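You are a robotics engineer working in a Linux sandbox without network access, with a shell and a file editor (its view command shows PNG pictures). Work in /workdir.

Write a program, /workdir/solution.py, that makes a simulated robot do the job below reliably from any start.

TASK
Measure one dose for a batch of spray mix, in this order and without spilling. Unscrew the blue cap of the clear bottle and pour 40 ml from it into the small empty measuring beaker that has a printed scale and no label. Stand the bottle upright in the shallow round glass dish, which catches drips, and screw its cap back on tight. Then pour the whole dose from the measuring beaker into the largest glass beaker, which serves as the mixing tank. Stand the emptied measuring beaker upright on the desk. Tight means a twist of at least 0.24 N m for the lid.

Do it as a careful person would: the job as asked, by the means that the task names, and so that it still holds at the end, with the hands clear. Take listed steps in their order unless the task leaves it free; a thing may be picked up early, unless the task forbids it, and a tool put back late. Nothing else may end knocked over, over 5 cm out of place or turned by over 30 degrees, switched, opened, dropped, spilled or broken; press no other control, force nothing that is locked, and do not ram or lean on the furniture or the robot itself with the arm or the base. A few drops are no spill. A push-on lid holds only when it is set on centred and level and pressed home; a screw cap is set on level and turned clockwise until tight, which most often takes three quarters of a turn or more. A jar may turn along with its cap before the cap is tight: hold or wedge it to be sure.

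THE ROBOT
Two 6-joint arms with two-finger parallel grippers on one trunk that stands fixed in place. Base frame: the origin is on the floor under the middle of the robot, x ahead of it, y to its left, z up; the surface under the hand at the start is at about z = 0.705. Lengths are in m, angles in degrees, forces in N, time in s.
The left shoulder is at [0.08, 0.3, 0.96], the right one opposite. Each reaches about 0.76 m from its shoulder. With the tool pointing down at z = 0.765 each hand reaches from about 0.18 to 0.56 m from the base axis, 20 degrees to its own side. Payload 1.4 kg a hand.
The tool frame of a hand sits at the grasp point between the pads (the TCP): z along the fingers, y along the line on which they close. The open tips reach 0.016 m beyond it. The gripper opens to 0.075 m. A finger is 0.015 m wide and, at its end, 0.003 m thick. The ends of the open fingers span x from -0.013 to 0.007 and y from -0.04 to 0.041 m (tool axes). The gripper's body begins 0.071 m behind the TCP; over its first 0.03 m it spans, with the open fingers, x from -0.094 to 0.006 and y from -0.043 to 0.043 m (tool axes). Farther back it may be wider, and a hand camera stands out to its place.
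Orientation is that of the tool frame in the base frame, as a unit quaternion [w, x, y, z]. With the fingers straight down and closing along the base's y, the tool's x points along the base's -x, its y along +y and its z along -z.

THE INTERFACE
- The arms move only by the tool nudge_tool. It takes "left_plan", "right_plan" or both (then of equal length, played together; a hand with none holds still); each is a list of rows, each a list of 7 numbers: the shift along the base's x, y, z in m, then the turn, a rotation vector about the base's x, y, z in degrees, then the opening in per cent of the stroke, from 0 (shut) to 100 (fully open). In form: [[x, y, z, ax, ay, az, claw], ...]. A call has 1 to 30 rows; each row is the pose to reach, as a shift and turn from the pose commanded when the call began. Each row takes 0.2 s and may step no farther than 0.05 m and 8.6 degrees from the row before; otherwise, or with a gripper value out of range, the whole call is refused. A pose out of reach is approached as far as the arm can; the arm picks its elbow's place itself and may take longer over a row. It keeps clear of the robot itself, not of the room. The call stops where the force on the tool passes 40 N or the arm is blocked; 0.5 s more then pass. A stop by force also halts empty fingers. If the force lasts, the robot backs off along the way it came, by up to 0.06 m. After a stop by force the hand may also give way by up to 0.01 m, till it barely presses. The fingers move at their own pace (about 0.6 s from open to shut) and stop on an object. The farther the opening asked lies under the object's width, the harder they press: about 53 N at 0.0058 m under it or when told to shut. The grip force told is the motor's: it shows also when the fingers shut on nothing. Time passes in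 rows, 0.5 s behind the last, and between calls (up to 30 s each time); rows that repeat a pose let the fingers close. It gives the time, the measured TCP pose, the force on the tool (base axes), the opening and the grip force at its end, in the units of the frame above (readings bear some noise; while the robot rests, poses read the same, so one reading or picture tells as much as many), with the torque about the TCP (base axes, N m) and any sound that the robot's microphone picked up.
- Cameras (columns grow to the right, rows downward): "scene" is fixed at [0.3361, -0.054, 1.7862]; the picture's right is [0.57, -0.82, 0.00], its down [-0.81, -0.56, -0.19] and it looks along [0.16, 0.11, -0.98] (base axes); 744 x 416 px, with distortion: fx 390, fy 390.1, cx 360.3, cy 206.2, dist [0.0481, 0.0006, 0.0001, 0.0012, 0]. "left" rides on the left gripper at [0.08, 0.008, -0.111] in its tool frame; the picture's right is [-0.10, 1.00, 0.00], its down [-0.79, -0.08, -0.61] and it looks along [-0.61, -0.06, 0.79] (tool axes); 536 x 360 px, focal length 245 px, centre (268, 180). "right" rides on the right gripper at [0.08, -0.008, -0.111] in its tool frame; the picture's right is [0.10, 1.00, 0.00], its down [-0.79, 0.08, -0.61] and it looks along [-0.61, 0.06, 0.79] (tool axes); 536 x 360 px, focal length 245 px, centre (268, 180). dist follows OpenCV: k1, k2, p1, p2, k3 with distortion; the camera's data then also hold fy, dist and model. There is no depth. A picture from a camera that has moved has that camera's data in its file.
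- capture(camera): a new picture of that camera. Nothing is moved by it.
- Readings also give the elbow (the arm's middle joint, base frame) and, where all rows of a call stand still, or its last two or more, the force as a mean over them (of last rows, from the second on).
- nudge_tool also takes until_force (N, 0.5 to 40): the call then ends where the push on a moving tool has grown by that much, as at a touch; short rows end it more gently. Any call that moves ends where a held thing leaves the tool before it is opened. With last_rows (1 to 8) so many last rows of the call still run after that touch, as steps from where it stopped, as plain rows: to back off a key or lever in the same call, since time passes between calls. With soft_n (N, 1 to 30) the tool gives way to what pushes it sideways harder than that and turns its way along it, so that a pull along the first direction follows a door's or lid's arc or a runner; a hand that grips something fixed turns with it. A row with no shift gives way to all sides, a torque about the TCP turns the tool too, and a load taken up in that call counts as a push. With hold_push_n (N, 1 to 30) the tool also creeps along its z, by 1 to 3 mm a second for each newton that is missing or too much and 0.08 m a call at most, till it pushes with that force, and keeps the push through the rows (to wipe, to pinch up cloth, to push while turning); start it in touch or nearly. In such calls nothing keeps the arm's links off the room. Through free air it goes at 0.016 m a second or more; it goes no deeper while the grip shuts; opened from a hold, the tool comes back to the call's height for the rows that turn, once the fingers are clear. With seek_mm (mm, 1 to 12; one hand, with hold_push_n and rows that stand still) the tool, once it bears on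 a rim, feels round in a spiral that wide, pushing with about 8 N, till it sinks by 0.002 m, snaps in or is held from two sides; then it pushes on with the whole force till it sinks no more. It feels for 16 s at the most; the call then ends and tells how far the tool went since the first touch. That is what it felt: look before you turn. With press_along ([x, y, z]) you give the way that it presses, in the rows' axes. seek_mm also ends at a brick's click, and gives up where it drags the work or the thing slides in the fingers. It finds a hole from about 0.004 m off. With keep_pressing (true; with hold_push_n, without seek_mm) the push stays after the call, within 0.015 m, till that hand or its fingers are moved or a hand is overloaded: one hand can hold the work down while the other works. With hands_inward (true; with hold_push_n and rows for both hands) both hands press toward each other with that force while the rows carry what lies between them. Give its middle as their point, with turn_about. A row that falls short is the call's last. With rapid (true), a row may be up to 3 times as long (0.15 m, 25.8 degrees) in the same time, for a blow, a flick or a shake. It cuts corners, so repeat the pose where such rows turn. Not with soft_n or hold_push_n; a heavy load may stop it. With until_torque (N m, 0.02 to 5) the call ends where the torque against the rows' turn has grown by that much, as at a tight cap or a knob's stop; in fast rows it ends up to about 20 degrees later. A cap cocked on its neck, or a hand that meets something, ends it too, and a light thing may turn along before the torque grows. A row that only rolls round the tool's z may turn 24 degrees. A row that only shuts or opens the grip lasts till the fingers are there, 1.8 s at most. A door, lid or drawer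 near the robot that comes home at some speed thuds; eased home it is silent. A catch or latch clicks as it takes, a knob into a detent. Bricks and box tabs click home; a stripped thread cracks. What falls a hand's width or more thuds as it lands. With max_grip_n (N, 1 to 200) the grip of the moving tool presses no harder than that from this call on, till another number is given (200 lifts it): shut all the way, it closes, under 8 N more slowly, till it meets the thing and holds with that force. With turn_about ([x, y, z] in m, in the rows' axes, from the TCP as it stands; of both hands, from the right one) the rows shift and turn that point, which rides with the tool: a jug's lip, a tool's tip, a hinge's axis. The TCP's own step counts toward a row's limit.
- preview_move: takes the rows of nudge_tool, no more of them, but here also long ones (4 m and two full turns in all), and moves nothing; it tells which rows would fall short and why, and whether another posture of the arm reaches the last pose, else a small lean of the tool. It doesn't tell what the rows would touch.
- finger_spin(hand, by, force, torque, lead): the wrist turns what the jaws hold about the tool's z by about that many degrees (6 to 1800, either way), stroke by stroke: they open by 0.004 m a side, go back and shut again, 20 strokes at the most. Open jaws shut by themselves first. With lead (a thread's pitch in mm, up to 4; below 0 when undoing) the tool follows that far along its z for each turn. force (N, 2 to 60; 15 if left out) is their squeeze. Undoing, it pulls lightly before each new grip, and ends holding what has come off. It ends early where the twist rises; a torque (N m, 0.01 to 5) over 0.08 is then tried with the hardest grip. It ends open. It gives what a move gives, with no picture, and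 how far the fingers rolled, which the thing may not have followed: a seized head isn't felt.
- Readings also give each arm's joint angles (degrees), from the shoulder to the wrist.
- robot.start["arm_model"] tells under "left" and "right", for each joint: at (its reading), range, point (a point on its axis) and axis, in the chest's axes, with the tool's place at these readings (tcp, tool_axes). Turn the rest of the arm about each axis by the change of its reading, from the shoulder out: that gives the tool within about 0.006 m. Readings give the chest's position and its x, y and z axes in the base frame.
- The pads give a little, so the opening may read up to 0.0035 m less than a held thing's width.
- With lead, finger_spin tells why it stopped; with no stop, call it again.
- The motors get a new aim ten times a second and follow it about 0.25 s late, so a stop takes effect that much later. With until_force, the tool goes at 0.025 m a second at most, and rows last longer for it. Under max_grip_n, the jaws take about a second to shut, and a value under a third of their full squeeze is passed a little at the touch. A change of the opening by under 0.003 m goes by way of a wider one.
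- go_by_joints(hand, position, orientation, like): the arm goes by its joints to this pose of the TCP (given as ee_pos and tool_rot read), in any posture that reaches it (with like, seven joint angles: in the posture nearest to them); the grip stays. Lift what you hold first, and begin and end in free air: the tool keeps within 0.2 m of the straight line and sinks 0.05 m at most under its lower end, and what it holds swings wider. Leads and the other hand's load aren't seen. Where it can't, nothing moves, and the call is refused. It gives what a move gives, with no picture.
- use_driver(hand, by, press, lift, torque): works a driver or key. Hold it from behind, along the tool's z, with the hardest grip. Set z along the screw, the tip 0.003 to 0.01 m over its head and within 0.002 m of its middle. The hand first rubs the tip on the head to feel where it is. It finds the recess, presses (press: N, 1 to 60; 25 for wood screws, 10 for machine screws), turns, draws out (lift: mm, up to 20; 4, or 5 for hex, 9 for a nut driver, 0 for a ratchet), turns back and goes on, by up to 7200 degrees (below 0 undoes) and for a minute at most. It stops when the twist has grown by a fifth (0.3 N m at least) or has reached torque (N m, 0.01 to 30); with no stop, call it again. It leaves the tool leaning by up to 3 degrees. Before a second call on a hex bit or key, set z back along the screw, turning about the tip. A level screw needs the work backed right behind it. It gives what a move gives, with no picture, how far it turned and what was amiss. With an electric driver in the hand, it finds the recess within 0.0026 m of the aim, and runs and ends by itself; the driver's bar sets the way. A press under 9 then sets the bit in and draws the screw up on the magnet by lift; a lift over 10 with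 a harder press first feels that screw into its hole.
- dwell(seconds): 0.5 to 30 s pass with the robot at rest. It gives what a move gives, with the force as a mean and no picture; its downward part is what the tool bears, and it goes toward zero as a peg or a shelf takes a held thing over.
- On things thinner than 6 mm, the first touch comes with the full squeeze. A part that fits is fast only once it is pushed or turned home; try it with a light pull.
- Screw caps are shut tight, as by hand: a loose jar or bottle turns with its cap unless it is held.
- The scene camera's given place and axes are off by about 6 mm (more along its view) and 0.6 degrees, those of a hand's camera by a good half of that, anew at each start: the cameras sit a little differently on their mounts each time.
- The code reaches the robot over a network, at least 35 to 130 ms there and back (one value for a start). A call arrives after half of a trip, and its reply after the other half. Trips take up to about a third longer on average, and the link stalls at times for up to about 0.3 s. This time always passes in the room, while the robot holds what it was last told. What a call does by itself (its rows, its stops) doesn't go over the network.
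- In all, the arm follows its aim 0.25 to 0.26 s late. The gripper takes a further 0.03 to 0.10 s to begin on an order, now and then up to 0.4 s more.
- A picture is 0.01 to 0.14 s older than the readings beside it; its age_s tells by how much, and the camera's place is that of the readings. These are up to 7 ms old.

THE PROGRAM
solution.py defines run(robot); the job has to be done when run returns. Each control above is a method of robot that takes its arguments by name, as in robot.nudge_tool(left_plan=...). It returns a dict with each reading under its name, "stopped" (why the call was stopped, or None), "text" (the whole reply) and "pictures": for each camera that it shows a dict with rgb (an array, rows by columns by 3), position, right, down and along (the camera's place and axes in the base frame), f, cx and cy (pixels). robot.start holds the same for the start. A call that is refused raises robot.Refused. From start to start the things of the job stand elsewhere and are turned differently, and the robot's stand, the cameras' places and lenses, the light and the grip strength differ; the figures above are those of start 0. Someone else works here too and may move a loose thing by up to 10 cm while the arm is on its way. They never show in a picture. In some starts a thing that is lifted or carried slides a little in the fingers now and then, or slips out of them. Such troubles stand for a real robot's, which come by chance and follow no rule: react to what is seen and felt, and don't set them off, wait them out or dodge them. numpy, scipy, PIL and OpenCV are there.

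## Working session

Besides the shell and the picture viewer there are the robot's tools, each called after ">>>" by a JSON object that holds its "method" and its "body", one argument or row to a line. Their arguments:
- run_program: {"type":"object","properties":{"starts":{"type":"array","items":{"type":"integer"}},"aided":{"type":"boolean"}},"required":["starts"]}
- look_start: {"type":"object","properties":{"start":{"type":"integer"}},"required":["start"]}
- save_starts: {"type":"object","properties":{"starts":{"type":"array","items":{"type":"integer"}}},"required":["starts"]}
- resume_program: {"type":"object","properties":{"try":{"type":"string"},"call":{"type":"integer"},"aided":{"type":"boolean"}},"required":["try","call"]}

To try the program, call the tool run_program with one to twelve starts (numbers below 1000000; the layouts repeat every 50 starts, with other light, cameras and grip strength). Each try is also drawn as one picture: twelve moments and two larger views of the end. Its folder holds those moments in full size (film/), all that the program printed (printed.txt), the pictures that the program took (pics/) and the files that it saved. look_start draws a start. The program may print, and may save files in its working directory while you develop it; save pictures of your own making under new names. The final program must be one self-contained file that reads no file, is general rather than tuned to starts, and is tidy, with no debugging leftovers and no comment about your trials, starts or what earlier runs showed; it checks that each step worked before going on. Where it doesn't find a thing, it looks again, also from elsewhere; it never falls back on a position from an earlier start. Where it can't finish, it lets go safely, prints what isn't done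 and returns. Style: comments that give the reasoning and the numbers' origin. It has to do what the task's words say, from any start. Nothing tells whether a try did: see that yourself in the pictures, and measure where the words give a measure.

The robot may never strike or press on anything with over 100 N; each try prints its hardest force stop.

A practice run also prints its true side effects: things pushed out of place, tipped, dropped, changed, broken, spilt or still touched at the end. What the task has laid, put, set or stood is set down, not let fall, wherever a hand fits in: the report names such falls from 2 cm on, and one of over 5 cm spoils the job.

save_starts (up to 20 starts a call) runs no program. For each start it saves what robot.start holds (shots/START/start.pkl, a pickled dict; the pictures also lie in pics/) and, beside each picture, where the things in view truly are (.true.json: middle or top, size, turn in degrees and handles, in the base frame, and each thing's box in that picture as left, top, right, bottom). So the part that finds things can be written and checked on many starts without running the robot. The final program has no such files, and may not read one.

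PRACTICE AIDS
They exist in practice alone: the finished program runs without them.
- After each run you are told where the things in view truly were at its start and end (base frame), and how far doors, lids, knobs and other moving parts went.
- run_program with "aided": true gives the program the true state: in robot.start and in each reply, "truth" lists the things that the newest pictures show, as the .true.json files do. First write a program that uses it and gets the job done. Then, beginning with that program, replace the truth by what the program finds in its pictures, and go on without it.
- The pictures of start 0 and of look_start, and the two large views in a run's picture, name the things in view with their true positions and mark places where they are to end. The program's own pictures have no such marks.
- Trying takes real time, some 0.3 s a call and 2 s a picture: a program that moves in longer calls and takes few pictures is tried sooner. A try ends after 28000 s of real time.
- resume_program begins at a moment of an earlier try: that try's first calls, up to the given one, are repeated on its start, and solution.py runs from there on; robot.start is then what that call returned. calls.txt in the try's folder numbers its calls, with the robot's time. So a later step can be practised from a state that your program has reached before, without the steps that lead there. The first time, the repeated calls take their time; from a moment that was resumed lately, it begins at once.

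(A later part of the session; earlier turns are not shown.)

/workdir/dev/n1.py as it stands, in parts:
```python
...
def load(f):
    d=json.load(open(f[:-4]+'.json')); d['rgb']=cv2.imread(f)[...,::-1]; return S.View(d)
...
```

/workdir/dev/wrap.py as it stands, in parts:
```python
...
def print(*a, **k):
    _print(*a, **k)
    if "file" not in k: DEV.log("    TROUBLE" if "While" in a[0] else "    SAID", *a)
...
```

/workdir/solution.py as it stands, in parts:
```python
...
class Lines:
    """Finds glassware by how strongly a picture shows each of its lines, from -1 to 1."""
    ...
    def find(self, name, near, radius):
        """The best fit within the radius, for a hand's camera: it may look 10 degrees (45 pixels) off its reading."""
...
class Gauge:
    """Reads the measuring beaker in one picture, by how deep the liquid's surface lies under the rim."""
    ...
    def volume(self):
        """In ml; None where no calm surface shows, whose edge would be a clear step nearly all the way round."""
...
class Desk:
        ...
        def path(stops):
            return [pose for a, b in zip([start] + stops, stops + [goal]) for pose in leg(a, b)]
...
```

```bash
cd /workdir; cmp solution.py dev/clean_034.py && cmp solution.py runs/034_start720/solution.py && echo "same as run"; python - <<'E'
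import glob,cv2,numpy as np
ims=[]
for n in [694,696,681,662,713,714,715,717,718,719,720]:
    im=cv2.imread(sorted(glob.glob('/workdir/runs/034_start%d/film/*.png'%n))[-1])[20:380,110:530].copy()
    cv2.putText(im,str(n),(3,20),0,0.7,(0,0,255),2);ims.append(im)
while len(ims)%4: ims.append(ims[0]*0)
cv2.imwrite('/workdir/pics/z.png',np.vstack([np.hstack(ims[i:i+4]) for i in range(0,len(ims),4)]))
E
cat > dev/n5.py <<'E'
import sys,glob,numpy as np
sys.path.insert(0,'/workdir'); sys.path.insert(0,'/workdir/dev')
import solution as S
from n1 import load
from multiprocessing import Pool
H={694:(.284,.195),696:(.5,-.02),681:(.45,-.02),662:(.5,-.02),713:(.45,-.02),714:(.4,-.07),715:(.45,-.07),717:(.45,.03),718:(.45,-.07),719:(.45,-.02),720:(.5,.03)}
def one(k):
    fs=[f for f in sorted(glob.glob('/workdir/runs/034_start%d/pics/*.png'%k)) if 'scene' not in f]; out=[]
    for f,shape in ((fs[-5],'beaker with dose'),(fs[-1],'beaker')):
        v=load(f); s,foot,axis=S.Lines(v,False).find(shape,np.array([*H[k],S.DESK]),0.03)
        vol=S.Gauge(v,foot+S.Gauge.RIM_HEIGHT*axis,axis).volume(); out.append((f.split('/')[-1][:-4],round(float(s),2),vol and round(float(vol),1)))
    return k,out
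if __name__=='__main__':
    with Pool(4) as p:
        for o in p.imap(one,list(H)): print(*o,flush=True)
E
timeout 70 python dev/n5.py
```

```text
same as run
694 [('452_left', 0.56, 40.2), ('487_left', 0.61, None)]
696 [('346_left', 0.53, 39.4), ('379_left', 0.54, None)]
681 [('337_right', 0.39, 38.8), ('371_right', 0.47, None)]
662 [('339_left', 0.41, 40.7), ('376_left', 0.41, None)]
713 [('330_left', 0.54, 38.0), ('367_left', 0.56, None)]
714 [('337_left', 0.5, 38.6), ('371_left', 0.56, None)]
715 [('357_left', 0.56, 39.0), ('394_left', 0.49, None)]
717 [('344_left', 0.46, 40.5), ('379_left', 0.44, None)]
718 [('315_left', 0.58, 39.4), ('354_left', 0.57, None)]
719 [('328_left', 0.6, 40.6), ('363_left', 0.59, None)]
720 [('334_left', 0.54, 38.9), ('370_left', 0.54, None)]
```

View /workdir/pics/z.png

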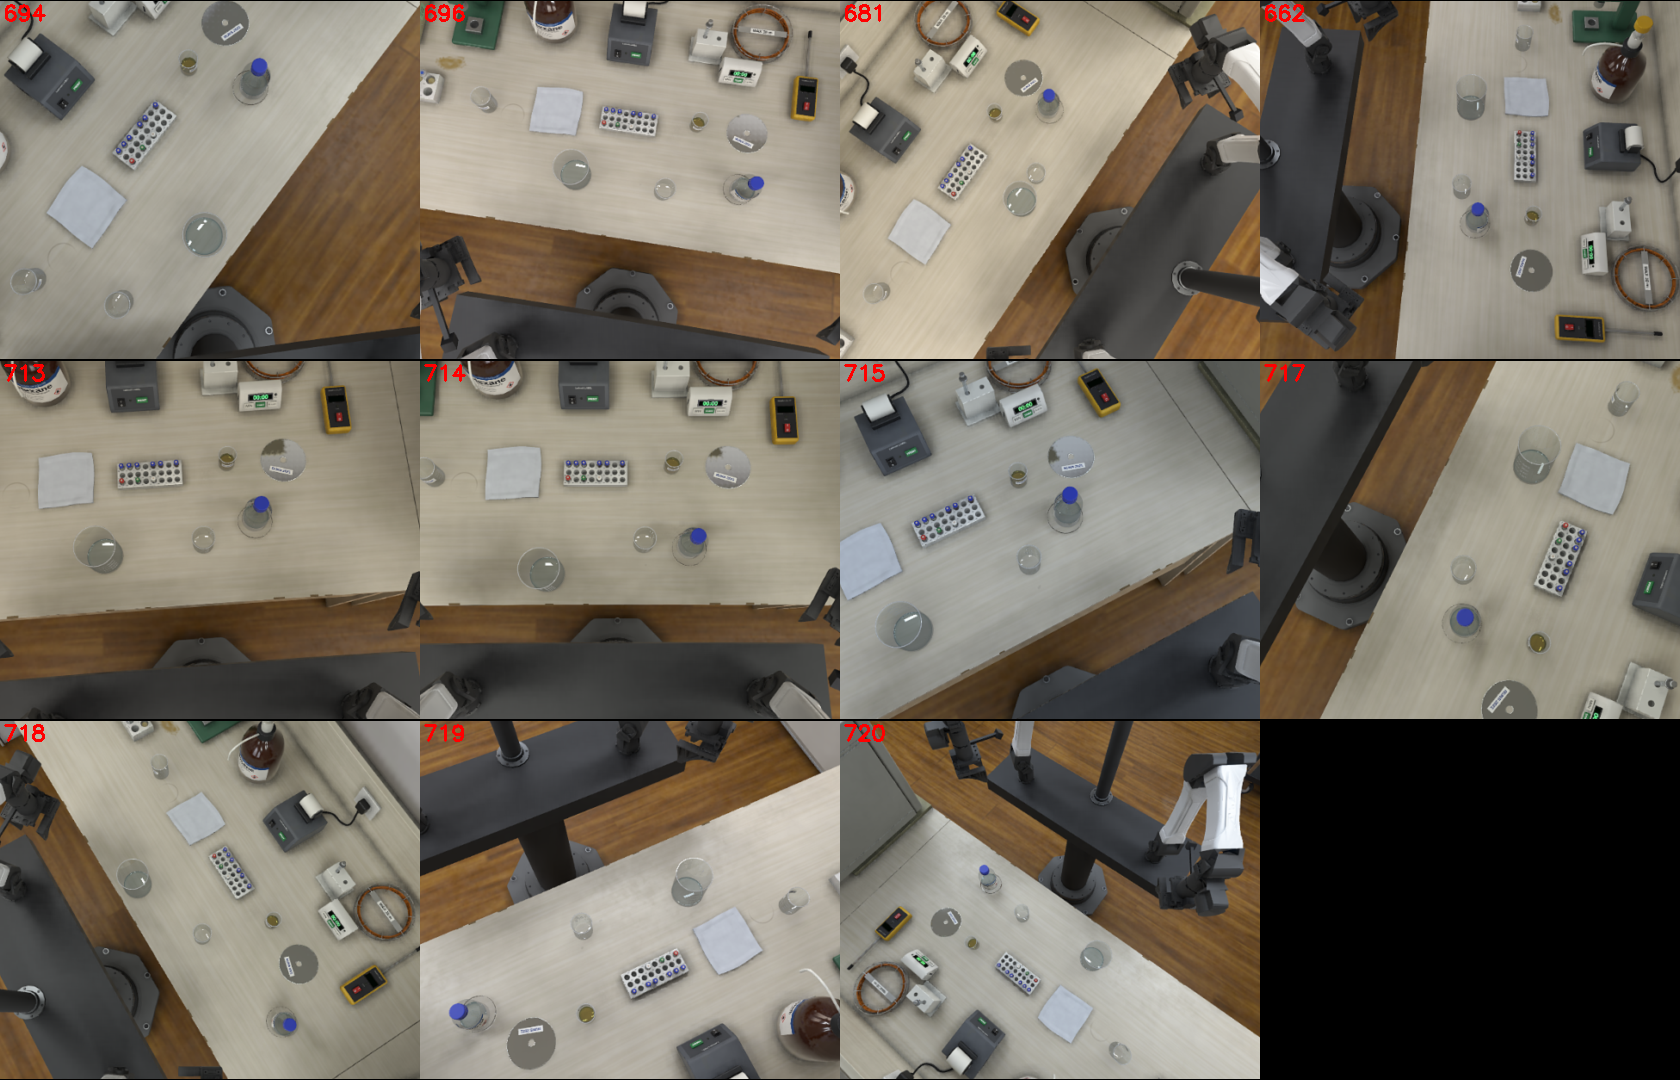

